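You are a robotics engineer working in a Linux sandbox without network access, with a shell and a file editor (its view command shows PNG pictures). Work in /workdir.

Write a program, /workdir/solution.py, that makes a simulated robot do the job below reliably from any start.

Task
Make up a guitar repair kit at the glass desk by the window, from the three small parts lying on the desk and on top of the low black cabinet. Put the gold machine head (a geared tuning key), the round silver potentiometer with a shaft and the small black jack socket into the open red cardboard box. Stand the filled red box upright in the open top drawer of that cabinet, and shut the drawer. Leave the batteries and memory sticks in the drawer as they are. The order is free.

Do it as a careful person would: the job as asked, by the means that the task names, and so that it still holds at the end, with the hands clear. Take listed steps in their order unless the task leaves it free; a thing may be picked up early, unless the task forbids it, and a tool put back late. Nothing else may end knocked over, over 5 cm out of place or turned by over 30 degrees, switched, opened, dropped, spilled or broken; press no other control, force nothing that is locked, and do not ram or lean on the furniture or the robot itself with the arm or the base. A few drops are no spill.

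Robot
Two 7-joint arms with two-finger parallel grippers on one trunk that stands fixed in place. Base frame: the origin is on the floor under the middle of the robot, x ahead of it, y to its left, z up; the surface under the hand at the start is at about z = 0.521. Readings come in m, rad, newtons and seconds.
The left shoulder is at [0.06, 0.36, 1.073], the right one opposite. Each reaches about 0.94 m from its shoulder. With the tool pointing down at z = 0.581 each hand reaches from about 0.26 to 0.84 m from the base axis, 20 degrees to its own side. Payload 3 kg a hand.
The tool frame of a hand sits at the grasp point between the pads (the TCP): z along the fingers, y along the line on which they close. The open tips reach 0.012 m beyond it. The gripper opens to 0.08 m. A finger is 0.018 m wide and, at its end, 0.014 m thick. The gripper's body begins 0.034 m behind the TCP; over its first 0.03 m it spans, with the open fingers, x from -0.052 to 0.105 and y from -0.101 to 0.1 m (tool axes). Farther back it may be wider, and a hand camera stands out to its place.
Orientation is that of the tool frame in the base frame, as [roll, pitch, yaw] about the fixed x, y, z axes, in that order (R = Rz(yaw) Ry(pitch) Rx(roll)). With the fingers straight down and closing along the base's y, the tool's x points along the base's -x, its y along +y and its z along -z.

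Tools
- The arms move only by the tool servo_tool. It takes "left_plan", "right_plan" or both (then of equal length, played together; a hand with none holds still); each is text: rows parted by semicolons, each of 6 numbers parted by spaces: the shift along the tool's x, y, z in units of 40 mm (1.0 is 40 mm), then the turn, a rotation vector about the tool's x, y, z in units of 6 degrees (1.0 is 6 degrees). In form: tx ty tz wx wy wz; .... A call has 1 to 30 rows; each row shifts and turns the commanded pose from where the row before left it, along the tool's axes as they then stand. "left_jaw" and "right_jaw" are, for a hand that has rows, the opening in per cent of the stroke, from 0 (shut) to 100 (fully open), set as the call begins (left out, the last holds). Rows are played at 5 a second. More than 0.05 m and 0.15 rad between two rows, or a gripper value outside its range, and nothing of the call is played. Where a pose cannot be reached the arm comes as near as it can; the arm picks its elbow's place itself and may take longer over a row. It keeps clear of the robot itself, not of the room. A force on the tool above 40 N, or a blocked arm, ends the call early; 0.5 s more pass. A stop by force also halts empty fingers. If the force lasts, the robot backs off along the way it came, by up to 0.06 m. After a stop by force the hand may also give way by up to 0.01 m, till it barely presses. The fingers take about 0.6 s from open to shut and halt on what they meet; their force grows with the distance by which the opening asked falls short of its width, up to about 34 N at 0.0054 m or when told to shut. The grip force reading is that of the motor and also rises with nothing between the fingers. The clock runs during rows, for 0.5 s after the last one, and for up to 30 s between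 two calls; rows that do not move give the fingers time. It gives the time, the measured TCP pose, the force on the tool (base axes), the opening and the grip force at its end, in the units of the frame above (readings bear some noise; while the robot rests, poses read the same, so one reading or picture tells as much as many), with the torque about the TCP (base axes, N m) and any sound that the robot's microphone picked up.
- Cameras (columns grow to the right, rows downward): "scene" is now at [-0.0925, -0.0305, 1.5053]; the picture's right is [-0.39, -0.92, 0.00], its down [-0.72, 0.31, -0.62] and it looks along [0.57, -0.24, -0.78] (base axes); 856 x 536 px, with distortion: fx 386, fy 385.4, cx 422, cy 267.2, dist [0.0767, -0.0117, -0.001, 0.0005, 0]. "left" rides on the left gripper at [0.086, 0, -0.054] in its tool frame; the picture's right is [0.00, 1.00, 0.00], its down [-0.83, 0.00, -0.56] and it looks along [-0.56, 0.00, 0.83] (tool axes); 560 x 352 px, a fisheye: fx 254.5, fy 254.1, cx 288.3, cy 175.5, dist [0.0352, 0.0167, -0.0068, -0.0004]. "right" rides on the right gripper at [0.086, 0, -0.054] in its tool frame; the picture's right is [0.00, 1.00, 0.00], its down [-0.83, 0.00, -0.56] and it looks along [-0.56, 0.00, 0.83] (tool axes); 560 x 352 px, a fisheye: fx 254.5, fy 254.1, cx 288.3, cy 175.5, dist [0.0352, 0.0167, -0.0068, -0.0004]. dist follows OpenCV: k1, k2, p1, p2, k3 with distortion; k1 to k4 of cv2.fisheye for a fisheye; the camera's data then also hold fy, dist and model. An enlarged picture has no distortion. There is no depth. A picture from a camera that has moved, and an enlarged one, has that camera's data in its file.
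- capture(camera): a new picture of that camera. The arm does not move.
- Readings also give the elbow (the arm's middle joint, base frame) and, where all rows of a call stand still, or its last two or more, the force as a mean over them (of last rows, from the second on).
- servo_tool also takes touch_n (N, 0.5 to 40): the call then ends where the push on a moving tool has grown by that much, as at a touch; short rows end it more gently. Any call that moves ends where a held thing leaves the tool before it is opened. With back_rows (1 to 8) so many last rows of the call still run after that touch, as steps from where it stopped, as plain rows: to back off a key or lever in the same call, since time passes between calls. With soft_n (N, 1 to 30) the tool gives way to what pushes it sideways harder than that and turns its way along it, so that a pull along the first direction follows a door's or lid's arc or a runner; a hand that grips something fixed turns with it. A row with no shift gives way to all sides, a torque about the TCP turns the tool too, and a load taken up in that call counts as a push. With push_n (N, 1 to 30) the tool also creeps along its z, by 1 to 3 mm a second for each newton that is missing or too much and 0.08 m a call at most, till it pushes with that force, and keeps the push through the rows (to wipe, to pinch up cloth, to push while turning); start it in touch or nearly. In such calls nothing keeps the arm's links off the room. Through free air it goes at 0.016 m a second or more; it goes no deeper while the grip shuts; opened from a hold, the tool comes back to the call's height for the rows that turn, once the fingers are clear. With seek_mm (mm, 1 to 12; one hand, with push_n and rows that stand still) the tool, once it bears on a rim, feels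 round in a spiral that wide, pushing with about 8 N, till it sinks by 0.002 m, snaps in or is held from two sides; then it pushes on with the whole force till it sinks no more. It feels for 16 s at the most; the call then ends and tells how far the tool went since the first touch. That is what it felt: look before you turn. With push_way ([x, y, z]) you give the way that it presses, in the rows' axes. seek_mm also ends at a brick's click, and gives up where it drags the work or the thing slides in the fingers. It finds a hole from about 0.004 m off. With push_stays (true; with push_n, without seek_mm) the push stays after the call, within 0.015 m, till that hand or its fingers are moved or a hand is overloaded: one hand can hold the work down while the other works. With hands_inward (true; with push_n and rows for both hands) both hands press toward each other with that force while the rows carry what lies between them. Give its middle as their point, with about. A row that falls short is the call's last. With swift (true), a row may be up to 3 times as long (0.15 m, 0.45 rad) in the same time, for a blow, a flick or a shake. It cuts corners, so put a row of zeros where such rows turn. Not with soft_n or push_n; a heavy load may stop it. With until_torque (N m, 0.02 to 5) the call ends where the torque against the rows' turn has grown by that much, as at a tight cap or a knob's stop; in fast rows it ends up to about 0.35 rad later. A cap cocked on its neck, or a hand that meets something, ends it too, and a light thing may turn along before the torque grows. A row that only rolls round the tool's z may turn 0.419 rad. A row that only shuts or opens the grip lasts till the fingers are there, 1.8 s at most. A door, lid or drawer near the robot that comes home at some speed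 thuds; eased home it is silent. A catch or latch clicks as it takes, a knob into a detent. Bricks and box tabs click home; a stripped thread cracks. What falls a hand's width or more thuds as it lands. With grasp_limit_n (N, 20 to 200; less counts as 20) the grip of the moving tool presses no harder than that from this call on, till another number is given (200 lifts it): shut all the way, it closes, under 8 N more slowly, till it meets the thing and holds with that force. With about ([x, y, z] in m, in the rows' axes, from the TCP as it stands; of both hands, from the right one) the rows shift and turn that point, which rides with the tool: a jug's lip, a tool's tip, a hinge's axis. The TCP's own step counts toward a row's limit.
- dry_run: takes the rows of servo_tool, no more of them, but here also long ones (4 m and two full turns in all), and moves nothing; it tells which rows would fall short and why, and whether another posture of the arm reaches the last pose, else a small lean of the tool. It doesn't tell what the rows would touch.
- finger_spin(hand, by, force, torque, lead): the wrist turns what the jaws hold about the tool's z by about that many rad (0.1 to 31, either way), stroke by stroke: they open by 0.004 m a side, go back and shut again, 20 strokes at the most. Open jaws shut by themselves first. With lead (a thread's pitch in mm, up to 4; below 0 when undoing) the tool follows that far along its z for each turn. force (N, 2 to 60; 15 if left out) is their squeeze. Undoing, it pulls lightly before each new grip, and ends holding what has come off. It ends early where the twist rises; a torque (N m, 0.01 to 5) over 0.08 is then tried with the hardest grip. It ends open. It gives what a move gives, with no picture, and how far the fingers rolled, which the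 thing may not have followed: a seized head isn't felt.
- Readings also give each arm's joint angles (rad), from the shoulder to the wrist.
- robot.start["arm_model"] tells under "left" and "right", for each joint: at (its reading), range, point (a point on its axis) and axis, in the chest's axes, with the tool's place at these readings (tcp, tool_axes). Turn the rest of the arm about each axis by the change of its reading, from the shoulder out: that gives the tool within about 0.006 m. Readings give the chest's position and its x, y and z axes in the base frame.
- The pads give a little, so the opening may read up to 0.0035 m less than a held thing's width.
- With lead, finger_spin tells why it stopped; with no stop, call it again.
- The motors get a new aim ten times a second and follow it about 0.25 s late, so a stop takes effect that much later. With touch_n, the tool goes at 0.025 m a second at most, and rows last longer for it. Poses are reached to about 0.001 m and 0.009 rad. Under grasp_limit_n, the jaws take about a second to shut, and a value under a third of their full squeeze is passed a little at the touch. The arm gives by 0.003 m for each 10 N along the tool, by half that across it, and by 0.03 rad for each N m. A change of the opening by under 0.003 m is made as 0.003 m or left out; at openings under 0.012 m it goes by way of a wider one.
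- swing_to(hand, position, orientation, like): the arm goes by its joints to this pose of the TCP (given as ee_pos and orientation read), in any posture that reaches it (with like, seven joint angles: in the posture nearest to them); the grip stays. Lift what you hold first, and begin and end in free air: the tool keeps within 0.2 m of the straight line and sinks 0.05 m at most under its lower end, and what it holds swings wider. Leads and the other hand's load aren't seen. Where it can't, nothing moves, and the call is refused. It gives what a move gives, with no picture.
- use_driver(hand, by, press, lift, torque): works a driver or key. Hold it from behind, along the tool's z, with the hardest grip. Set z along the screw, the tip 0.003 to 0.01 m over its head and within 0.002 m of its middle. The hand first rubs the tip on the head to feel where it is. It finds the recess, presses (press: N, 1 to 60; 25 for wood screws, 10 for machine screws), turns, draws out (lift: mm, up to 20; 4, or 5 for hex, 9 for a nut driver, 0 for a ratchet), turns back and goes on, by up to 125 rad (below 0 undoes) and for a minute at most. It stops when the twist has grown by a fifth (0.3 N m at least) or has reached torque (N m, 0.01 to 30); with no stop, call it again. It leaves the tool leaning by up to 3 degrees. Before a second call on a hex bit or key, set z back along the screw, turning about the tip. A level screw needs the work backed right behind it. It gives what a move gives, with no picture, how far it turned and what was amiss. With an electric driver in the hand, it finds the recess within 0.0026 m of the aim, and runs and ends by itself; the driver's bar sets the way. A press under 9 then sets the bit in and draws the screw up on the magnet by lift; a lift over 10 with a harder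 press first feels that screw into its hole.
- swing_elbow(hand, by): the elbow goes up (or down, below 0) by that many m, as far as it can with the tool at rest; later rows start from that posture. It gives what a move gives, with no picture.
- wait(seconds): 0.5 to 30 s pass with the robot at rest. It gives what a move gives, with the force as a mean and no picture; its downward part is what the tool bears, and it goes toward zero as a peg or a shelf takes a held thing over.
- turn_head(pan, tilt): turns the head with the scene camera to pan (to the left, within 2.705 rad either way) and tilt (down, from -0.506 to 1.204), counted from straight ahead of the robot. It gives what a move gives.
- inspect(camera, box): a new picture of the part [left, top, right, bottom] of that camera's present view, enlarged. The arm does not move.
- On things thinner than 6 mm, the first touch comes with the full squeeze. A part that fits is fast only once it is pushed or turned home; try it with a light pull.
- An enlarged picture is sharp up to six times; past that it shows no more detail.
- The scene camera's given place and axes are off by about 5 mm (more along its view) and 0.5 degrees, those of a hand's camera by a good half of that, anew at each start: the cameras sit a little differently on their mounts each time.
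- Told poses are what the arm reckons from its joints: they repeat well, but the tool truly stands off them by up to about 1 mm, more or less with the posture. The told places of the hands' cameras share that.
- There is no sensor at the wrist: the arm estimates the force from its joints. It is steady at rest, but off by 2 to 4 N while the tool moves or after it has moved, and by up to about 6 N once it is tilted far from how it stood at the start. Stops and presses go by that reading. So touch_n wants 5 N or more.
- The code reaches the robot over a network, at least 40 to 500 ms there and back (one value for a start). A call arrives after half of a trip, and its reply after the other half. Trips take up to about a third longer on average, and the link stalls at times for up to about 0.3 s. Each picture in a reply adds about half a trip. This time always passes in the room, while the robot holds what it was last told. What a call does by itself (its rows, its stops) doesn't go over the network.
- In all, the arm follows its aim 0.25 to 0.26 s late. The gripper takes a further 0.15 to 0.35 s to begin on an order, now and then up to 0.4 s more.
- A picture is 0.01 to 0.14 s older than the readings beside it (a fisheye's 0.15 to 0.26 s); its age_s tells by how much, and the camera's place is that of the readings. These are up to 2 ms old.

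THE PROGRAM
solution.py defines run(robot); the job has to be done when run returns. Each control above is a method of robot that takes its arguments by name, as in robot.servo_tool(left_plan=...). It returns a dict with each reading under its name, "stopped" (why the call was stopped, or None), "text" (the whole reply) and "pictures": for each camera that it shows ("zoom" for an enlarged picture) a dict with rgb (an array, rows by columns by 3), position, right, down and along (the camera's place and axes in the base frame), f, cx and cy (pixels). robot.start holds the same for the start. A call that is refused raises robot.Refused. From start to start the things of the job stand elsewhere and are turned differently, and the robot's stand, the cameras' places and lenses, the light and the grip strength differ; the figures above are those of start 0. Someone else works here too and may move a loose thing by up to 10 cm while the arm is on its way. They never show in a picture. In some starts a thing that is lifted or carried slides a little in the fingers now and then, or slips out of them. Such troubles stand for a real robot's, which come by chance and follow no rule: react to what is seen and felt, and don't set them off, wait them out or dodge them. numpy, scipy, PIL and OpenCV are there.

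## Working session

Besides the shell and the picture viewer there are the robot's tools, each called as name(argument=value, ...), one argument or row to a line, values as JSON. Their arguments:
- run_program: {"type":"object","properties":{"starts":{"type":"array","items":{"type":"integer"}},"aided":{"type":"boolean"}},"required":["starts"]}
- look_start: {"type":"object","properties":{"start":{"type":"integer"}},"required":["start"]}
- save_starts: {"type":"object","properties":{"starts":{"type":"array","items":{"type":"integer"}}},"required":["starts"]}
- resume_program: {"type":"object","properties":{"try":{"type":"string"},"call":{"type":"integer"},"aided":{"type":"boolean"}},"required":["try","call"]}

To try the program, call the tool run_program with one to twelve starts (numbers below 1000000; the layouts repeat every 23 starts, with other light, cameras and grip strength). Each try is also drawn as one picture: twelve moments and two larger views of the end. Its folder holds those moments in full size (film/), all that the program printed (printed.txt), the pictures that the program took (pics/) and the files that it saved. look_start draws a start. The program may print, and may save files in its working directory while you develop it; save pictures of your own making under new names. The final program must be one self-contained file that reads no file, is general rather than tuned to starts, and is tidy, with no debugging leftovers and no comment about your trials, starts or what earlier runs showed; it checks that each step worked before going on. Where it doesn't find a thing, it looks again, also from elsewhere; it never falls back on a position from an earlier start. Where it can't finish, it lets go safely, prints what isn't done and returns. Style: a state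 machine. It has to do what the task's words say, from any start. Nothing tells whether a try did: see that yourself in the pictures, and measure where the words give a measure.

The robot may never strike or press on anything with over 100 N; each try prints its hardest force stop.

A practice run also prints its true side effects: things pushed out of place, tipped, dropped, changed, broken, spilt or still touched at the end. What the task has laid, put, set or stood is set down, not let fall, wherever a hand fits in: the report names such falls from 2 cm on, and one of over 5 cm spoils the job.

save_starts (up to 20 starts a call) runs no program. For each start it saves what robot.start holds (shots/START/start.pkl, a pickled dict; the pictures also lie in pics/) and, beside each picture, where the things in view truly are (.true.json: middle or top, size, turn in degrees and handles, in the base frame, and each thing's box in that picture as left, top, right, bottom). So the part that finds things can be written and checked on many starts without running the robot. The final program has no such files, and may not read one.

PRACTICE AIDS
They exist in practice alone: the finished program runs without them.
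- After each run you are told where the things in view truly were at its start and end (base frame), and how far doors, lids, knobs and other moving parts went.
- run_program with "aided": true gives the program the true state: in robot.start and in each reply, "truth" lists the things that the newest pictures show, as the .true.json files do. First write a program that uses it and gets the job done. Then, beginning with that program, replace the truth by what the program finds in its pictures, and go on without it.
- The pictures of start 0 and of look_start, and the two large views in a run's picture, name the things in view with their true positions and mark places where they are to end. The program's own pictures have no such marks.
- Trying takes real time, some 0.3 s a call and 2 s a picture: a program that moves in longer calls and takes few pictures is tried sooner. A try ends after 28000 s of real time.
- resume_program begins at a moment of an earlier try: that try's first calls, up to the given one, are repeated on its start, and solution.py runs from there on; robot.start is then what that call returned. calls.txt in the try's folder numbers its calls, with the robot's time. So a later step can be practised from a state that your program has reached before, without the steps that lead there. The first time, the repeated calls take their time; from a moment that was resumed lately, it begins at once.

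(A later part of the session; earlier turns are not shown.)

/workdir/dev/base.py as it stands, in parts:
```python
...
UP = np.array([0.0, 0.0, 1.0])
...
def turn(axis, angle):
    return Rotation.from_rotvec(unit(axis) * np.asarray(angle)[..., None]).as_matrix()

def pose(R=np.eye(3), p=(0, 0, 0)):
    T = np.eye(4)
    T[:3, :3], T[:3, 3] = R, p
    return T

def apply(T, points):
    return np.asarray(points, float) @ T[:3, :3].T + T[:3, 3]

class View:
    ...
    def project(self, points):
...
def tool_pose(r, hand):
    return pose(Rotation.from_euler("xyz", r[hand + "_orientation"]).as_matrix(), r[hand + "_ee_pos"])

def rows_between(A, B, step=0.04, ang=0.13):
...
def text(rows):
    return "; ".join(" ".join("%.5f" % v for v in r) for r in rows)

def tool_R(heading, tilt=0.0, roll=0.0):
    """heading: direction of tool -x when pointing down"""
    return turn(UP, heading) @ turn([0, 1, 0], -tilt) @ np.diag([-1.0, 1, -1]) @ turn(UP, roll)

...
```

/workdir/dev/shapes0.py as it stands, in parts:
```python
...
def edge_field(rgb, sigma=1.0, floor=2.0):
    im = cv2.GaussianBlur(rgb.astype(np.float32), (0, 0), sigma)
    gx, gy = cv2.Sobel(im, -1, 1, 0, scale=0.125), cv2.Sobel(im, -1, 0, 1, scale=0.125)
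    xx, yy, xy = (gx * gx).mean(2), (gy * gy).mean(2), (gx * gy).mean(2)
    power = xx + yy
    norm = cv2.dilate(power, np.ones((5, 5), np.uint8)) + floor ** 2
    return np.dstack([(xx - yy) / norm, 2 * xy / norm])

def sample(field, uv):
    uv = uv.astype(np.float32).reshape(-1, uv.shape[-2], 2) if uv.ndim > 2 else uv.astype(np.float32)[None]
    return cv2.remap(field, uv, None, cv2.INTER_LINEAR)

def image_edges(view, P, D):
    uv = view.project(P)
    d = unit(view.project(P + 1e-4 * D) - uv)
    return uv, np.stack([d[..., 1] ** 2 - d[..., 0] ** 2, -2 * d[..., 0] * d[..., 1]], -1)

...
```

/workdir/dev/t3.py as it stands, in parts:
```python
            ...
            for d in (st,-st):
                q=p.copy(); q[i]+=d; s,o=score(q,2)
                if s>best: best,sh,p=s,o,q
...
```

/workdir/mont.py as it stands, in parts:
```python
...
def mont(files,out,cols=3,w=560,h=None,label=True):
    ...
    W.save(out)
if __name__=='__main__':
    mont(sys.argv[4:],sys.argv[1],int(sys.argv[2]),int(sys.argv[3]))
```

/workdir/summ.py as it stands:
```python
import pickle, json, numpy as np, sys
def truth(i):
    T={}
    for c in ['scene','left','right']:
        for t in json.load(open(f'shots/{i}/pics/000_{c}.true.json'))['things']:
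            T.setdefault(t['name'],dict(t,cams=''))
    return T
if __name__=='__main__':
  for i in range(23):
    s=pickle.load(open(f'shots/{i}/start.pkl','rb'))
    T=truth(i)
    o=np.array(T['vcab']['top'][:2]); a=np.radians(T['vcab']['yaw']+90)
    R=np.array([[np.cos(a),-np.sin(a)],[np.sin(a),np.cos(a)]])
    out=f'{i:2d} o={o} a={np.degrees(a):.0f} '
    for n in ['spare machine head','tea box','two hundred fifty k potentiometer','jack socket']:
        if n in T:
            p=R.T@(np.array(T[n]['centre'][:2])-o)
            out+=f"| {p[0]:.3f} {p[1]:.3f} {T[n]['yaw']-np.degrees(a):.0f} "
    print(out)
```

View /tmp/m.png

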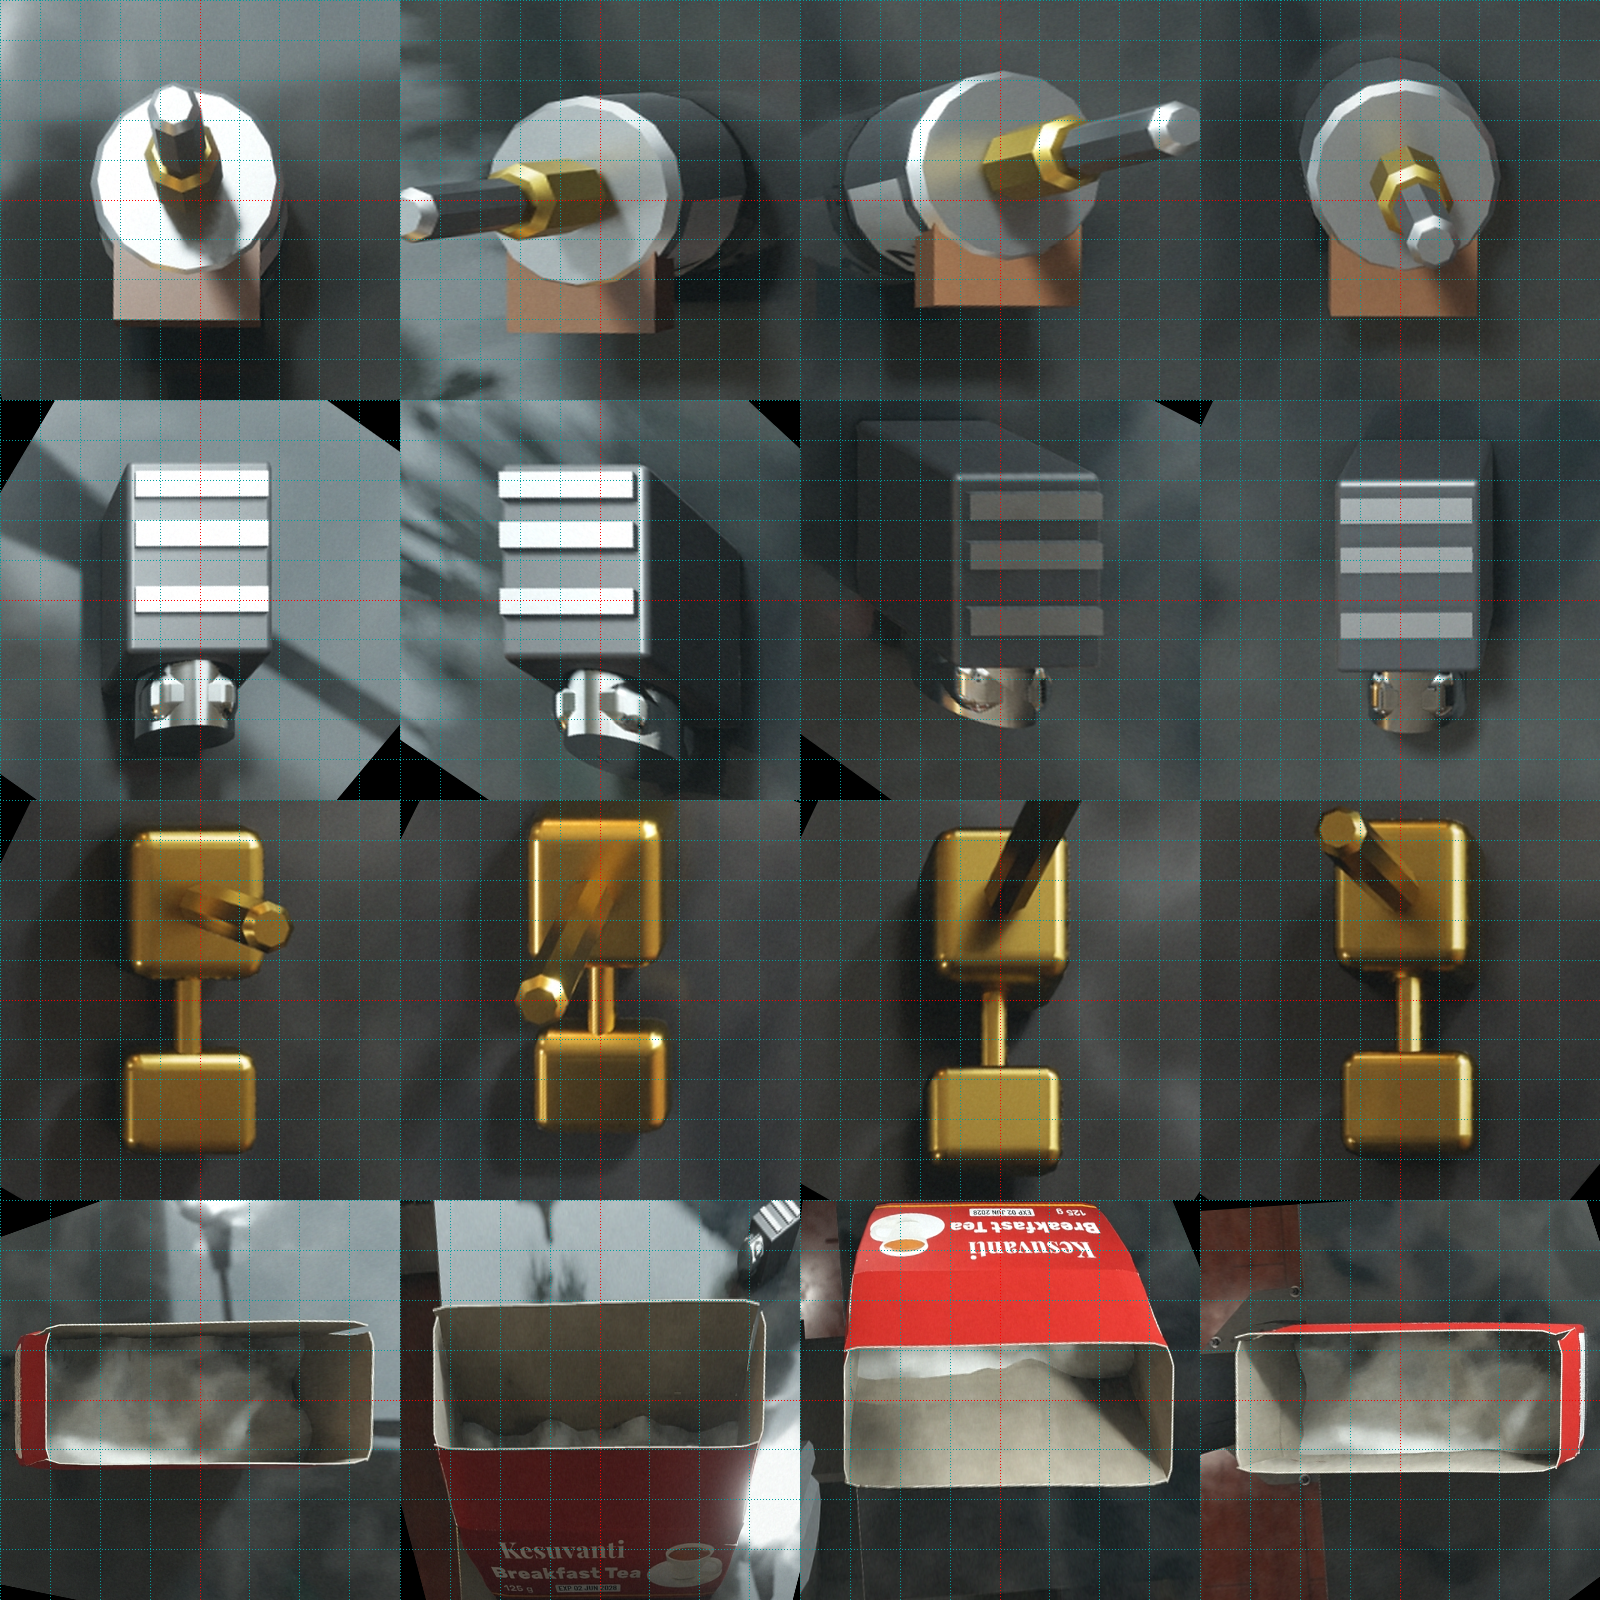

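```bash
cd /workdir/dev; sed -i 's/q=p.copy(); q\[i\]+=d; s,o=score(q,2)/q=p.copy(); q[i]+=d\n                try: s,o=score(q,2)\n                except Exception: continue/' t3.py; time python3 t3.py 2>&1 | tail -8
```

```text
two hundred fifty k potentiometer 0.35575829787731067 [11.2, 11.0, 9.2, -15.0, 8.2, 10.5, 4.5, 18.0, 3.0, 29.5] [[16.0, 6.0], [15.0, 23.0], [14.0, 26.0], [13.0, 19.0], [13.0, -9.0], [5.0, 5.0], [13.0, 7.0]]
jack socket 0.3627499536782232 [9.0, -7.5, 16.0, 15.0, 6.3, 7.2, -16.5, 7.8, 12.8, 6.6, -1.5, 1.6, 16.2] [[7.0, 13.0], [7.0, 30.0], [14.0, 26.0], [13.0, 26.0], [6.0, -8.0], [11.0, 9.0], [5.0, 6.0]]
spare machine head 0.3276206572343325 [7.9, 3.6, 20.4, 9.5, 11.5, 2.8, 34.2, 1.4, 6.0, 7.5, -19.2, -9.0, 5.0, 8.5] [[4.0, 2.0], [5.0, -2.0], [-12.0, -3.0], [2.0, 16.0], [2.0, 7.0], [-11.0, 14.0], [3.0, 3.0]]
tea box 0.3447549854509053 [69.5, 32.0, 69.8, 31.0, 46.0, 63.0, 27.0, 78.5] [[3.0, 2.0], [4.0, 7.0], [5.0, 16.0], [4.0, 11.0], [4.0, -13.0], [-1.0, -3.0], [5.0, 3.0]]
real	0m13.576s
user	0m13.427s
sys	0m0.272s
```

```bash
cd /workdir/dev; cat > helper.py <<'E'
import pickle
class Ex:
    def __init__(self, robot):
        self.robot=robot; self.last=robot.start; self.log=[]
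        self.T={t['name']: t for t in robot.start.get('truth',[])}
    def swing(self, hand, R, p, **kw):
        try:
            self.last = self.robot.swing_to(hand=hand, position=list(map(float, p)), orientation=Rotation.from_matrix(R).as_euler('xyz').tolist(), **kw)
            return True
        except self.robot.Refused as e:
            print('refused', hand, p, e); return False
    def line(self, hand, R, p, step=0.04, **kw):
        rows = rows_between(tool_pose(self.last, hand), pose(R, p), step)
        for i in range(0, len(rows), 30):
            self.last = self.robot.servo_tool(**{hand + '_plan': text(rows[i:i+30])}, **kw)
        err = np.linalg.norm(tool_pose(self.last, hand)[:3, 3] - p)
        if err > 0.004 or self.last['stopped']: print('short', hand, p, err, self.last['stopped'])
    def keep(self, tag, r):
        for k, p in r['pictures'].items():
            self.log.append((tag, k, p, {a: b for a, b in self.last.items() if a not in ('pictures', 'text', 'truth')}))
        return View(list(r['pictures'].values())[0])
    def save(self):
        pickle.dump((self.T, self.log), open('log.pkl', 'wb'))
E
cat > exp2.py <<'E'
def run(robot):
    e = Ex(robot)
    def shot(tag, hand, zoom=True):
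        e.last = robot.wait(seconds=0.5)
        e.keep(tag, robot.capture(camera=hand))
        if zoom: e.keep(tag + ' z', robot.inspect(camera=hand, box=[150, 10, 430, 240]))
    e.line('left', tool_R(0), [0.45, 0.5, 1.2])
    for tag, h, t, p in [('top', 0, 0, [0.62, -0.39, 1.1]), ('front', 0, 0.6, [0.45, -0.39, 1.0]), ('low', 0, 1.0, [0.50, -0.39, 0.85]), ('shelf', -0.9, 1.3, [0.55, -0.25, 1.1]), ('vase', 0, 1.9, [0.62, -0.3, 1.1]), ('desk', 0.9, 1.3, [0.6, -0.3, 1.1])]:
        e.line('right', tool_R(h, t), p); shot(tag, 'right')
    e.line('right', tool_R(0), [0.35, -0.4, 1.25])
    for tag, h, t, p in [('ltop', 0, 0.3, [0.65, 0.15, 1.1]), ('lamp', 0, 1.7, [0.55, 0.2, 1.1]), ('lampside', -0.9, 1.7, [0.7, 0.5, 1.1]), ('lshelf', -0.9, 1.2, [0.6, 0.0, 1.05]), ('left', 0.9, 1.2, [0.55, 0.4, 1.1])]:
        e.line('left', tool_R(h, t), p); shot(tag, 'left')
    e.line('left', tool_R(0.5), [0.3, 0.6, 1.2])
    for pan, tilt in ((-0.1, 0.8), (-0.1, 0.4), (0.7, 0.7)):
        e.last = robot.turn_head(pan=pan, tilt=tilt)
        e.keep('scene', robot.capture(camera='scene'))
        e.keep('scene z', robot.inspect(camera='scene', box=[300, 100, 700, 400]))
    e.save()
E
cat base.py helper.py exp2.py > ../solution.py
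```

```text
(no output)
```

run_program(
  starts=[1],
  aided=true,
)

```text
start 1: the program ran to its end; ended at 64 s after 56 calls; force stops 0; side effects: none; picture: runs/005_start1/film.png
truly, at the start (base frame, m): spare machine head middle [0.772, -0.51, 0.708], turned -148.0 degrees; tea box middle [0.748, 0.092, 0.789], turned -52.0 degrees; two hundred fifty k potentiometer middle [0.706, 0.266, 0.765], turned 41.0 degrees; jack socket middle [0.666, 0.321, 0.758], turned 126.0 degrees; vcab top [0.579, -0.388, 0.521], turned -90.0 degrees; vase cabinet top drawer middle [0.52, -0.388, 0.563], slid to 0.3 (shut 0.0, open 0.328); desk lamp arm middle [0.913, 0.139, 1.136], turned to -0.0 degrees (shut -25.0, open 20.0); desk lamp switch middle [0.871, 0.014, 0.791], turned to 7.0 degrees (shut -7.0, open 7.0); desk lamp middle [0.913, 0.014, 0.933], turned 0.0 degrees
truly, at the end (base frame, m): spare machine head middle [0.772, -0.51, 0.708], turned -148.0 degrees; tea box middle [0.748, 0.092, 0.789], turned -52.0 degrees; two hundred fifty k potentiometer middle [0.706, 0.266, 0.765], turned 41.0 degrees; jack socket middle [0.666, 0.321, 0.758], turned 126.0 degrees; vcab top [0.579, -0.388, 0.521], turned -90.0 degrees; vase cabinet top drawer middle [0.52, -0.388, 0.563], slid to 0.3 (shut 0.0, open 0.328)
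truly, parts that move: vase cabinet top drawer slides from 0 (shut) to 328 (open) mm: 300 at the start, 300 to 300 on the way, 300 at the end; desk lamp arm turns from -25 (shut) to 20 (open) degrees: -0 at the start, -0 to -0 on the way, -0 at the end; desk lamp switch turns from -7 (shut) to 7 (open) degrees: 7 at the start, 7 to 7 on the way, 7 at the end; vase cabinet lock turns from 0 (shut) to 90 (open) degrees: -0 at the start, -0 to -0 on the way, -0 at the end
short right [0.5, -0.39, 0.85] 0.010013990213696112 None
short right [0.55, -0.25, 1.1] 0.03299015004512719 None
short right [0.62, -0.3, 1.1] 0.038579917055380074 None
short right [0.6, -0.3, 1.1] 0.020978560484456496 None
short left [0.55, 0.2, 1.1] 0.005651548460377826 None
short left [0.7, 0.5, 1.1] 0.3330106604900209 None
```

```bash
cd /workdir/dev; cat > t4.py <<'E'
import pickle,sys; sys.path.insert(0,'..')
from shapes0 import *; import mont
T,log=pickle.load(open('../runs/005_start1/log.pkl','rb'))
O=np.array([.579,-.388,0])
def boost(im,g=.55): return (255*(im/255.)**g).astype(np.uint8)
def ortho(v,axis,val,r0,r1,res=.001,grid=.05):
    a=np.arange(r0[0],r0[1],res*np.sign(r0[1]-r0[0])); b=np.arange(r1[0],r1[1],res*np.sign(r1[1]-r1[0]))
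    A,B=np.meshgrid(a,b); C=np.full_like(A,val)
    P=np.dstack({'z':[B,A,C],'x':[C,A,B],'y':[A,C,B]}[axis])+O
    im=boost(cv2.remap(v.rgb,v.project(P).astype(np.float32),None,cv2.INTER_LINEAR))
    for i,x in enumerate(a):
        if abs(x/grid-round(x/grid))<res/grid/2: im[::4,i]=(0,255,255); cv2.putText(im,'%d'%round(x*100),(i+1,10),0,.35,(255,255,0))
    for i,x in enumerate(b):
        if abs(x/grid-round(x/grid))<res/grid/2: im[i,::4]=(0,255,255); cv2.putText(im,'%d'%round(x*100),(0,i-1),0,.35,(255,255,0))
    return im
V={}
for l in log: V.setdefault(l[0],[]).append(View(l[2]))
if __name__=='__main__':
    mont.mont([boost(l[2]['rgb'],.7) for l in log if l[1]!='zoom'],'/tmp/m.png',4,480,302)
    print([l[0] for l in log if l[1]!='zoom'])
E
python3 t4.py
```

```text
['top', 'front', 'low', 'shelf', 'vase', 'desk', 'ltop', 'lamp', 'lampside', 'lshelf', 'left', 'scene', 'scene', 'scene']
```

View /tmp/m.png

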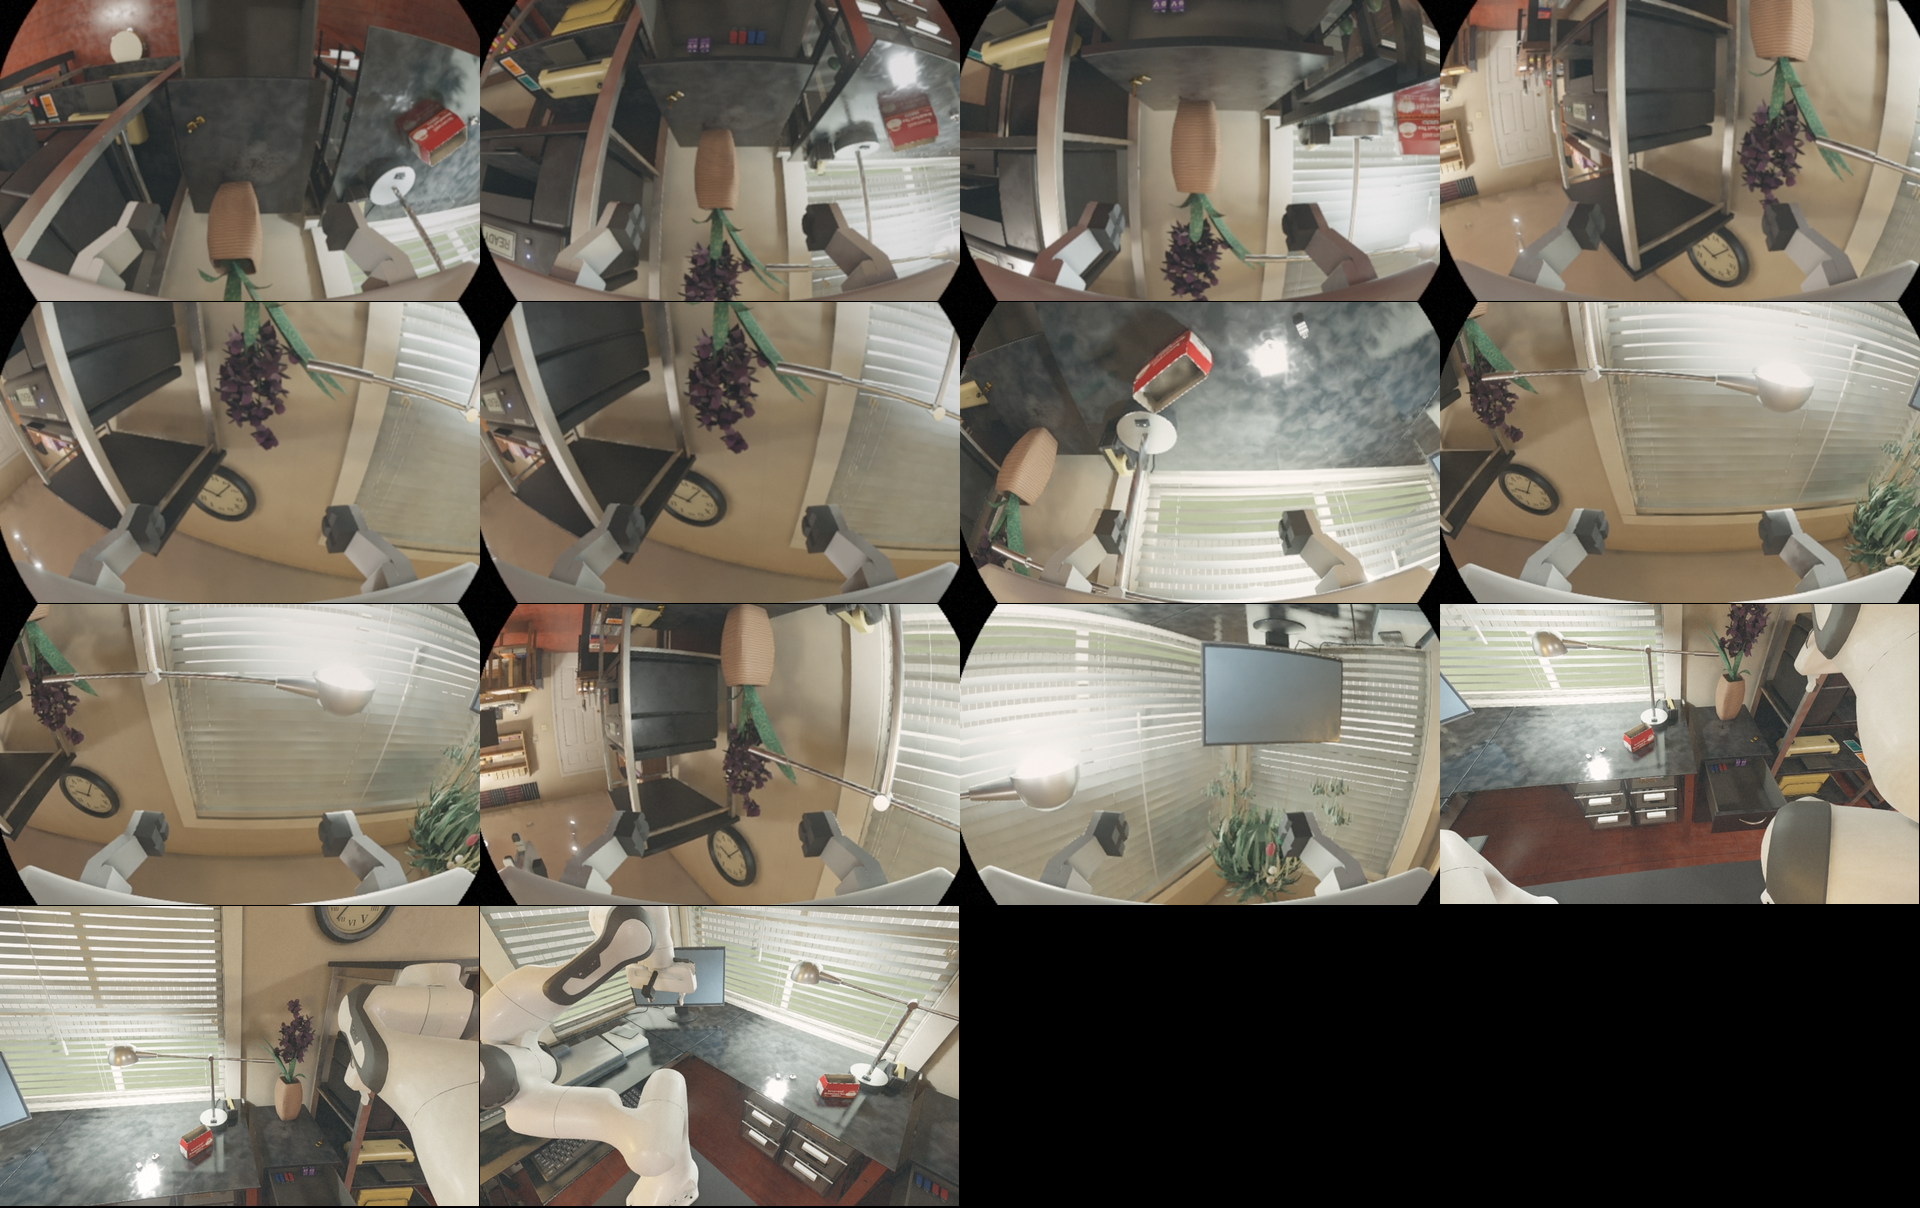

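```bash
cd /workdir/dev; cat > t5.py <<'E'
from t4 import *
ims=[ortho(V['top'][0],'z',.69,(.4,-.35),(.6,-.15),.00125),
     ortho(V['scene z'][0],'z',.69,(.4,-.35),(.6,-.15),.00125),
     ortho(V['lshelf'][0],'y',-.215,(.6,-.4),(1.5,.5),.00167,.1),
     ortho(V['scene'][0],'z',.75,(1.4,.1),(.8,-.5),.00217,.1),
     ortho(V['scene'][1],'x',.334,(1.0,-.3),(1.6,.3),.00217,.1),
     ortho(V['scene z'][0],'y',-.215,(.6,-.4),(1.2,.2),.00167,.1)]
mont.mont(ims,'/tmp/m.png',3,600)
E
python3 t5.py
```

```text
(no output)
```

View /tmp/m.png

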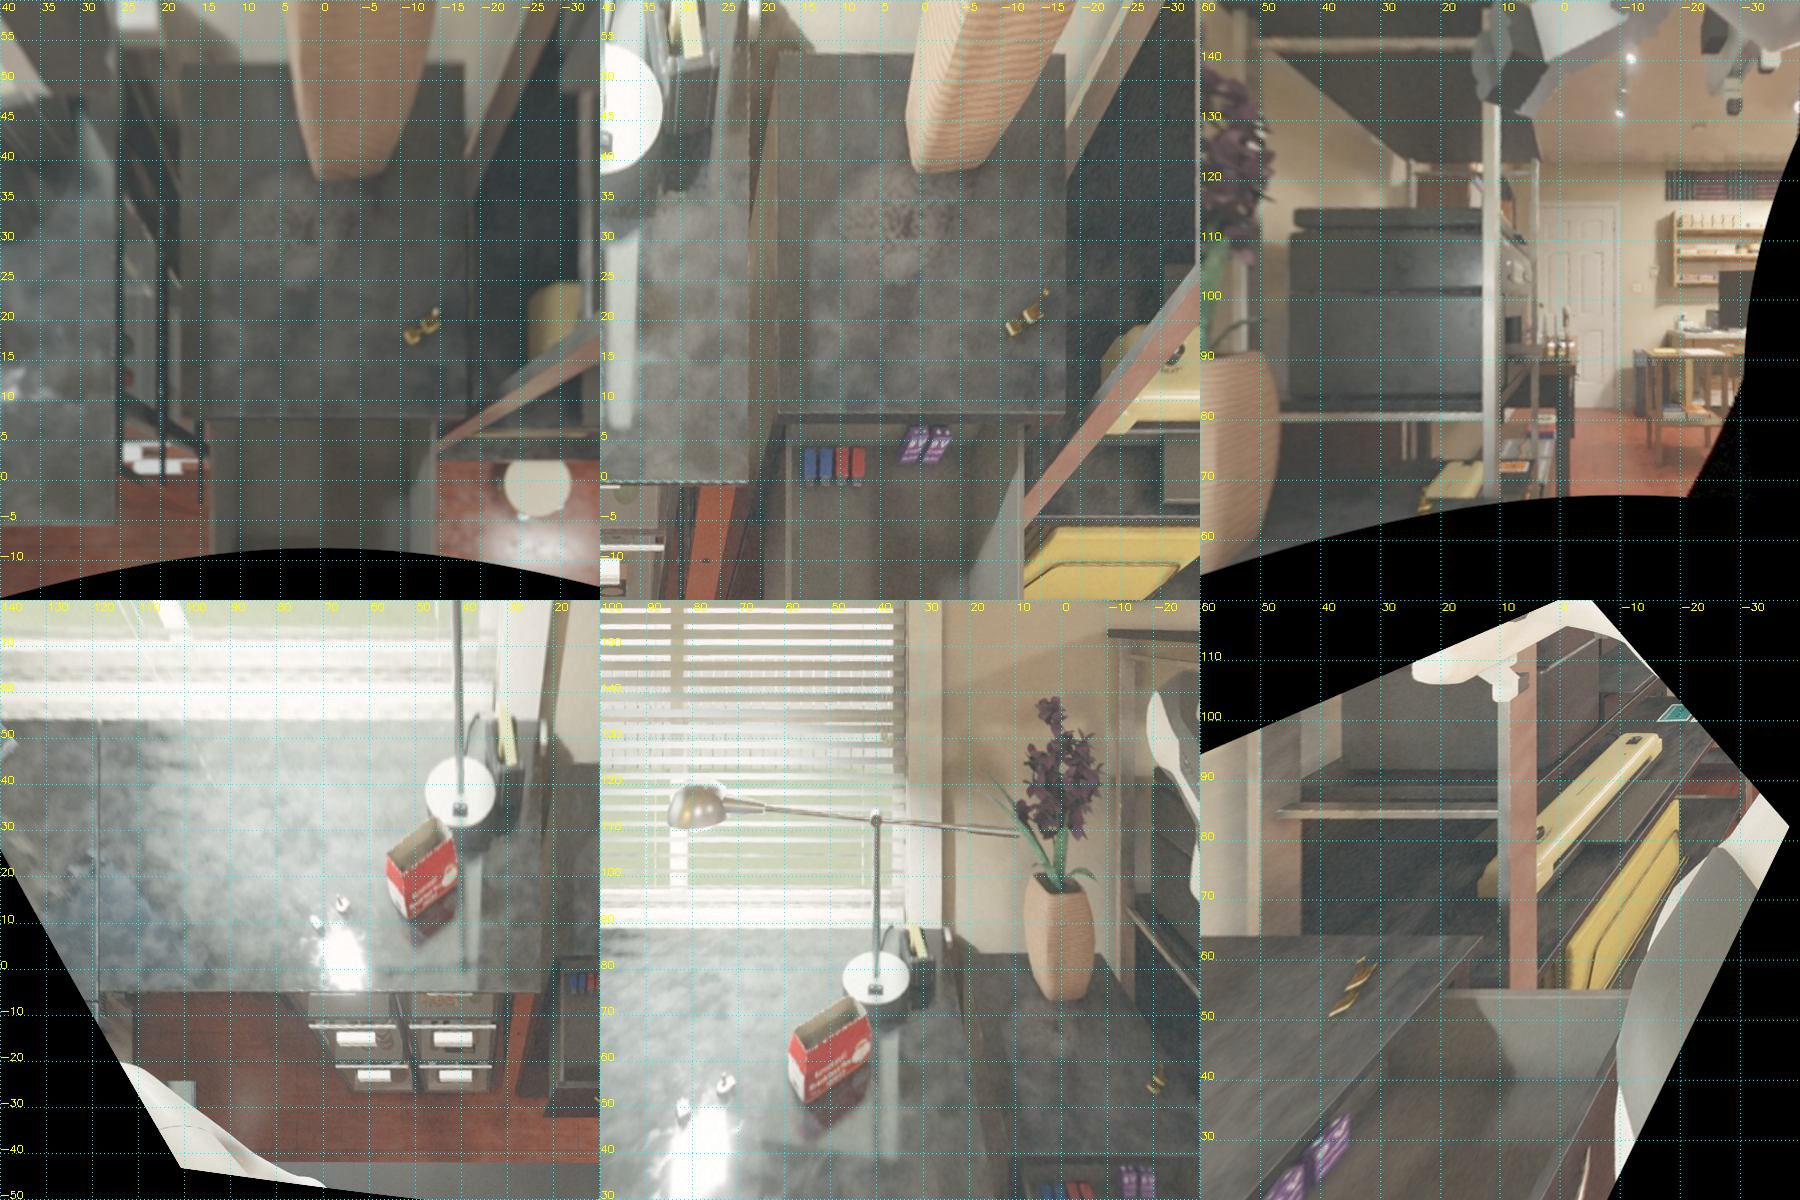

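```bash
cd /workdir/dev; cat > t6.py <<'E'
from t4 import *
sys.path.insert(0,'..'); import os; os.chdir('..')
from summ import truth
views=[]
def room(i):
    t=truth(i)['vcab']; return pose(turn(UP,np.radians(t['yaw']+90)),t['top'][:2]+[0])
for i in range(23):
    s=pickle.load(open(f'shots/{i}/start.pkl','rb'))
    for c,p in s['pictures'].items(): views.append((View(p),room(i)))
for l in log: views.append((View(l[2]),room(1)))
F=[cv2.GaussianBlur(edge_field(boost(v.rgb,.7),1.2,1.0),(0,0),1.0) for v,_ in views]
def scan(axis,rng,r0,r1,step=.003):
    a=np.arange(*r0,step); b=np.arange(*r1,step); A,B=np.meshgrid(a,b)
    t=np.linspace(*rng,8); P=np.zeros(A.shape+(8,3)); o=[k for k in range(3) if k!=axis]
    P[...,axis]=t; P[...,o[0]]=A[...,None]; P[...,o[1]]=B[...,None]; D=np.eye(3)[axis]
    tot=0
    for (v,M),f in zip(views,F):
        uv,w=image_edges(v,apply(M,P),M[:3,:3]@D)
        tot=tot+(sample(f,uv.reshape(A.shape[0],-1,2)).reshape(w.shape)*w).sum(-1).mean(-1)
    tot/=len(views)
    pk=(tot==ndimage.maximum_filter(tot,5))
    L=sorted([(round(float(tot[i,j]),3),round(float(A[i,j]),3),round(float(B[i,j]),3)) for i,j in zip(*np.nonzero(pk))],reverse=True)[:9]
    print('xyz'[axis],rng,L,flush=True)
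if __name__=='__main__':
  scan(1,(-.14,.14),(-.28,-.15),(.45,.70))
  scan(1,(-.14,.14),(.03,.16),(.5,.72))
  scan(0,(-.19,-.02),(.12,.2),(.48,.70))
  scan(0,(-.19,-.02),(-.2,-.12),(.48,.70))
  scan(0,(.1,.45),(.14,.3),(.64,.78))
  scan(0,(.1,.4),(-.24,-.14),(.64,.74))
  scan(1,(.3,1.0),(-.1,0),(.7,.78))
  scan(1,(.55,1.1),(.5,.6),(.72,.78))
  scan(2,(.6,1.0),(.02,.16),(-.3,-.17))
  scan(2,(.2,.7),(-.08,.06),(.2,.34))
  scan(1,(.33,.48),(-.08,.12),(.3,.72),.004)
  scan(1,(.58,.72),(-.08,.12),(.3,.72),.004)
  scan(1,(-.7,-.3),(.02,.2),(.25,.9),.004)
E
time python3 t6.py
```

```text
y (-0.14, 0.14) [(0.203, -0.19, 0.624), (0.202, -0.19, 0.645), (0.2, -0.214, 0.666), (0.193, -0.211, 0.498), (0.187, -0.199, 0.474), (0.158, -0.184, 0.45), (0.145, -0.19, 0.537), (0.144, -0.19, 0.552), (0.126, -0.211, 0.588)]
y (-0.14, 0.14) [(0.265, 0.084, 0.689), (0.01, 0.15, 0.5), (0.01, 0.144, 0.512), (0.009, 0.123, 0.71), (0.001, 0.129, 0.509), (0.001, 0.126, 0.518), (0.001, 0.12, 0.542), (-0.016, 0.159, 0.719), (-0.028, 0.093, 0.515)]
x (-0.19, -0.02) [(0.233, 0.156, 0.651), (0.2, 0.168, 0.537), (0.101, 0.192, 0.693), (0.101, 0.174, 0.699), (0.096, 0.147, 0.699), (0.085, 0.132, 0.576), (0.061, 0.177, 0.609), (0.056, 0.183, 0.636), (0.055, 0.186, 0.651)]
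x (-0.19, -0.02) [(0.227, -0.155, 0.645), (0.218, -0.149, 0.531), (0.113, -0.122, 0.699), (0.064, -0.143, 0.486), (0.049, -0.122, 0.501), (0.043, -0.197, 0.612), (-0.042, -0.176, 0.681), (-0.054, -0.194, 0.675), (-0.055, -0.185, 0.696)]
x (0.1, 0.45) [(0.247, 0.224, 0.748), (0.196, 0.179, 0.685), (0.154, 0.218, 0.775), (0.15, 0.203, 0.718), (0.126, 0.239, 0.703), (0.121, 0.212, 0.685), (0.119, 0.206, 0.655), (0.118, 0.14, 0.691), (0.114, 0.245, 0.772)]
x (0.1, 0.4) [(0.23, -0.18, 0.688), (0.1, -0.141, 0.715), (0.073, -0.24, 0.652), (0.013, -0.153, 0.64), (0.008, -0.195, 0.718), (0.008, -0.21, 0.712), (-0.008, -0.24, 0.727)]
y (0.3, 1.0) [(0.217, -0.049, 0.748), (0.054, -0.085, 0.7), (0.04, -0.07, 0.703), (0.034, -0.088, 0.727), (0.018, -0.007, 0.73), (0.015, -0.001, 0.778), (0.013, -0.022, 0.778)]
y (0.55, 1.1) [(0.231, 0.527, 0.756), (0.229, 0.536, 0.75), (0.211, 0.569, 0.729), (0.181, 0.581, 0.774), (0.177, 0.599, 0.762), (0.122, 0.53, 0.78), (0.08, 0.5, 0.744), (0.072, 0.533, 0.723), (0.072, 0.518, 0.72)]
z (0.6, 1.0) [(0.275, 0.113, -0.237), (0.242, 0.113, -0.276), (0.214, 0.149, -0.267), (0.21, 0.137, -0.24), (0.132, 0.05, -0.171), (0.132, 0.044, -0.183), (0.088, 0.029, -0.198), (0.007, 0.119, -0.171), (0.005, 0.122, -0.186)]
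z (0.2, 0.7) [(0.129, -0.026, 0.23), (0.122, -0.038, 0.278), (0.114, -0.008, 0.227), (0.111, 0.028, 0.215), (0.108, 0.058, 0.206), (0.108, 0.016, 0.218), (0.107, 0.007, 0.221), (0.088, 0.049, 0.263), (0.087, 0.058, 0.26)]
y (0.33, 0.48) [(0.201, 0.076, 0.3), (0.175, 0.012, 0.364), (0.175, -0.048, 0.632), (0.172, 0.08, 0.368), (0.172, 0.06, 0.492), (0.172, 0.008, 0.38), (0.17, 0.068, 0.396), (0.165, -0.004, 0.572), (0.164, -0.016, 0.588)]
y (0.58, 0.72) [(0.19, 0.072, 0.304), (0.161, 0.016, 0.356), (0.157, -0.044, 0.716), (0.151, 0.056, 0.5), (0.15, 0.004, 0.56), (0.149, -0.004, 0.572), (0.147, -0.032, 0.716), (0.143, 0.076, 0.456), (0.143, 0.012, 0.532)]
y (-0.7, -0.3) [(0.202, 0.112, 0.47), (0.16, 0.152, 0.402), (0.154, 0.116, 0.802), (0.149, 0.176, 0.594), (0.148, 0.064, 0.566), (0.131, 0.16, 0.638), (0.13, 0.1, 0.85), (0.126, 0.116, 0.674), (0.124, 0.128, 0.658)]
real	0m9.338s
user	0m8.658s
sys	0m0.768s
```

```bash
cd /workdir/dev; cat > room0.py <<'E'
from shapes0 import *
DESK_Z, CABINET_Z, DRAWER_Z = 0.750, 0.690, 0.521
FIXED_EDGES = np.array([
    [[0, -0.179, CABINET_Z], [0, 0.179, CABINET_Z]],
    [[0, 0.179, CABINET_Z], [0.44, 0.179, CABINET_Z]],
    [[0, -0.179, CABINET_Z], [0.40, -0.179, CABINET_Z]],
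    [[0.441, 0.04, CABINET_Z], [0.441, 0.179, CABINET_Z]],
    [[-0.133, 0.224, DESK_Z], [0.35, 0.224, DESK_Z]],
    [[-0.133, 0.224, DESK_Z], [-0.133, 0.66, DESK_Z]],
    [[-0.133, 0.66, DESK_Z], [-0.133, 1.1, DESK_Z]],
    [[0.452, 0.5, DESK_Z], [0.452, 1.1, DESK_Z]],
    [[-0.2, 0.156, 0.648], [-0.01, 0.156, 0.648]],
    [[-0.2, -0.156, 0.648], [-0.01, -0.156, 0.648]],
    [[0.029, -0.237, 0.62], [0.029, -0.237, 1.0]],
    [[0.029, -0.276, 0.62], [0.029, -0.276, 1.0]],
])
def brighten(rgb):
    return 255 * (rgb / np.float32(255)) ** 0.6

def level(heading, p):
    return pose(turn(UP, heading), p)

def room_candidates(views, count=12):
    cell, half = 0.005, 1.6
    g = np.arange(-half, half, cell)
    X, Y = np.meshgrid(g, g)
    flat = [e for e in FIXED_EDGES if e[0, 2] == e[1, 2]]
    fields = {}
    for z in {e[0, 2] for e in flat}:
        total = 0
        for v in views:
            uv = v.project(np.dstack([X, Y, np.full_like(X, z)])).astype(np.float32)
            im = cv2.remap(cv2.GaussianBlur(brighten(v.rgb), (0, 0), 0.7), uv, None, cv2.INTER_LINEAR, borderMode=cv2.BORDER_REPLICATE)
            h, w = v.rgb.shape[:2]
            inside = (uv > 3).all(2) & (uv < [w - 4, h - 4]).all(2)
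            total = total + edge_field(im, 0.8, 1.0) * inside[..., None]
        fields[z] = cv2.GaussianBlur(total, (0, 0), 1.0)
    found = []
    for heading in np.radians(np.arange(-90, 90.1, 1.5)):
        M = cv2.getRotationMatrix2D((half / cell, half / cell), math.degrees(heading), 1)
        along = {z: cv2.warpAffine(f @ np.float32([math.cos(2 * heading), math.sin(2 * heading)]), M, X.shape) for z, f in fields.items()}
        score = 0
        for a, b in flat:
            size = np.maximum(1, np.abs(b - a)[:2] / cell).astype(int)
            line = cv2.blur(along[a[2]], tuple(size)) * (1 if size[1] > size[0] else -1)
            score = score + np.roll(np.minimum(line, 0.6), -np.round((a + b)[1::-1] / 2 / cell).astype(int), (0, 1))
        score[np.hypot(X, Y) > 1.25] = -9
        i = np.unravel_index(score.argmax(), score.shape)
        found.append((score[i], level(heading, turn(UP, heading) @ [X[i], Y[i], 0])))
    return sorted(found, key=lambda f: -f[0])[:count]
E
cat > t7.py <<'E'
import pickle,sys,os,time; sys.path.insert(0,'..')
from room0 import *
os.chdir('..')
from summ import truth
for i in range(23):
    t=truth(i)['vcab']; M=level(np.radians(t['yaw']+90),t['top'][:2]+[0])@pose(p=[.084,0,0])
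    s=pickle.load(open(f'shots/{i}/start.pkl','rb')); t0=time.time()
    c=room_candidates([View(p) for p in s['pictures'].values()],200)
    err=lambda T:(np.linalg.inv(M)@T)
    good=[np.linalg.norm(err(T)[:3,3])<.05 and abs(err(T)[1,0])<.13 for _,T in c]
    print(i,round(c[0][0],2),err(c[0][1])[:2,3].round(3),round(err(c[0][1])[1,0],3),'best wrong',round(c[good.index(False)][0],2),round(time.time()-t0,1))
E
python3 t7.py
```

```text
0 5.95 [0.007 0.008] 0.0 best wrong 4.11 3.5
1 6.0 [-0.003 -0.002] 0.0 best wrong 3.74 3.4
2 5.93 [-0.003  0.003] 0.0 best wrong 4.22 3.4
3 5.94 [0.007 0.008] 0.0 best wrong 3.98 3.4
4 6.0 [-0.003 -0.002] 0.0 best wrong 3.35 3.4
5 6.0 [-0.008 -0.002] 0.0 best wrong 4.15 3.8
6 5.35 [-0.012  0.001] -0.026 best wrong 3.6 3.6
7 5.49 [-0.003  0.003] -0.026 best wrong 3.86 3.3
8 5.31 [-0.003 -0.007] 0.0 best wrong 4.12 3.3
9 6.0 [ 0.002 -0.002] 0.0 best wrong 3.43 3.3
10 6.0 [ 0.007 -0.002] 0.0 best wrong 3.95 3.5
11 6.0 [0.002 0.003] 0.0 best wrong 4.02 3.4
12 6.0 [-0.003 -0.002] 0.0 best wrong 3.94 3.1
13 6.0 [-0.003 -0.002] 0.0 best wrong 3.57 2.8
14 5.32 [ 0.007 -0.002] 0.0 best wrong 3.73 2.7
15 5.97 [0.002 0.003] 0.0 best wrong 3.78 2.6
16 5.1 [ 0.007 -0.002] -0.0 best wrong 3.8 2.7
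17 5.9 [-0.003  0.003] 0.0 best wrong 3.67 2.5
18 5.43 [0.002 0.003] 0.0 best wrong 3.31 2.6
19 5.93 [-0.003  0.003] 0.0 best wrong 4.24 2.5
20 5.48 [0.007 0.003] 0.0 best wrong 3.72 3.0
21 5.93 [ 0.007 -0.002] 0.0 best wrong 4.15 2.8
22 3.6 [-0.001  0.002] -0.026 best wrong 3.14 3.0
```

```bash
cd /workdir/dev; cat > t8.py <<'E'
import pickle,sys,os; sys.path.insert(0,'..')
from base import *
def fk(m,q,r):
    T=pose(np.array(r['chest axes']).T,r['chest position'])
    for p,a,d in zip(m['point'],m['axis'],np.array(q)-m['at']):
        R=turn(a,d); T=T@pose(R,p-R@p)
    return T@pose(np.array(m['tool_axes']).T,m['tcp'])
for run,i in (('004_start18',18),('005_start1',1)):
    T,log=pickle.load(open(f'../runs/{run}/log.pkl','rb')); s=pickle.load(open(f'../shots/{i}/start.pkl','rb'))
    prev={}; k=0
    for l in log:
        r=l[3]
        for h in ('left','right'):
            q=r[h+'_joint angles']
            if h in prev and np.abs(np.array(q)-prev[h]).max()<.02: continue
            prev[h]=q; E=np.linalg.inv(tool_pose(r,h))@fk(s['arm_model'][h],q,r); k+=1
            if k%2 or i==1: print(h[0],np.round(q,2),np.round(r[h+'_ee_pos'],2),(E[:3,3]*1000).round(1),Rotation.from_matrix(E[:3,:3]).magnitude().round(3))
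E
python3 t8.py; cat > t9.py <<'E'
from t6 import *
scan(0,(.17,.42),(-.36,-.22),(.55,1.2),.004)
scan(1,(-.6,-.33),(.08,.2),(.55,1.2),.004)
scan(2,(.85,1.1),(.1,.6),(-.36,-.22),.004)
scan(2,(.52,.64),(-.225,-.185),(.15,.2),.002)
scan(2,(.52,.64),(-.225,-.185),(-.2,-.15),.002)
E
python3 t9.py
```

```text
x (0.17, 0.42) [(0.264, -0.252, 0.79), (0.245, -0.236, 0.814), (0.236, -0.276, 0.782), (0.138, -0.224, 0.622), (0.138, -0.248, 0.85), (0.137, -0.304, 0.826), (0.124, -0.276, 0.822), (0.12, -0.32, 0.778), (0.105, -0.272, 0.63)]
y (-0.6, -0.33) [(0.219, 0.192, 0.574), (0.193, 0.152, 0.634), (0.157, 0.112, 0.806), (0.154, 0.124, 0.814), (0.15, 0.08, 0.55), (0.142, 0.112, 0.83), (0.128, 0.084, 0.862), (0.11, 0.12, 1.022), (0.088, 0.112, 0.73)]
z (0.85, 1.1) [(0.201, 0.116, -0.28), (0.198, 0.136, -0.24), (0.194, 0.116, -0.24), (0.163, 0.144, -0.304), (0.151, 0.152, -0.272), (0.128, 0.54, -0.236), (0.119, 0.524, -0.308), (0.111, 0.188, -0.34), (0.1, 0.552, -0.28)]
z (0.52, 0.64) [(0.142, -0.215, 0.174), (0.127, -0.201, 0.174)]
z (0.52, 0.64) [(0.181, -0.213, -0.172), (0.085, -0.197, -0.15)]Traceback (most recent call last):
  File "/workdir/dev/t8.py", line 17, in <module>
    if k%2 or i==1: print(h[0],np.round(q,2),np.round(r[h+'_ee_pos'],2),(E[:3,3]*1000).round(1),Rotation.from_matrix(E[:3,:3]).magnitude().round(3))
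                                                                                                ^^^^^^^^^^^^^^^^^^^^^^^^^^^^^^^^^^^^^^^^^^^^^^^^
AttributeError: 'float' object has no attribute 'round'
```

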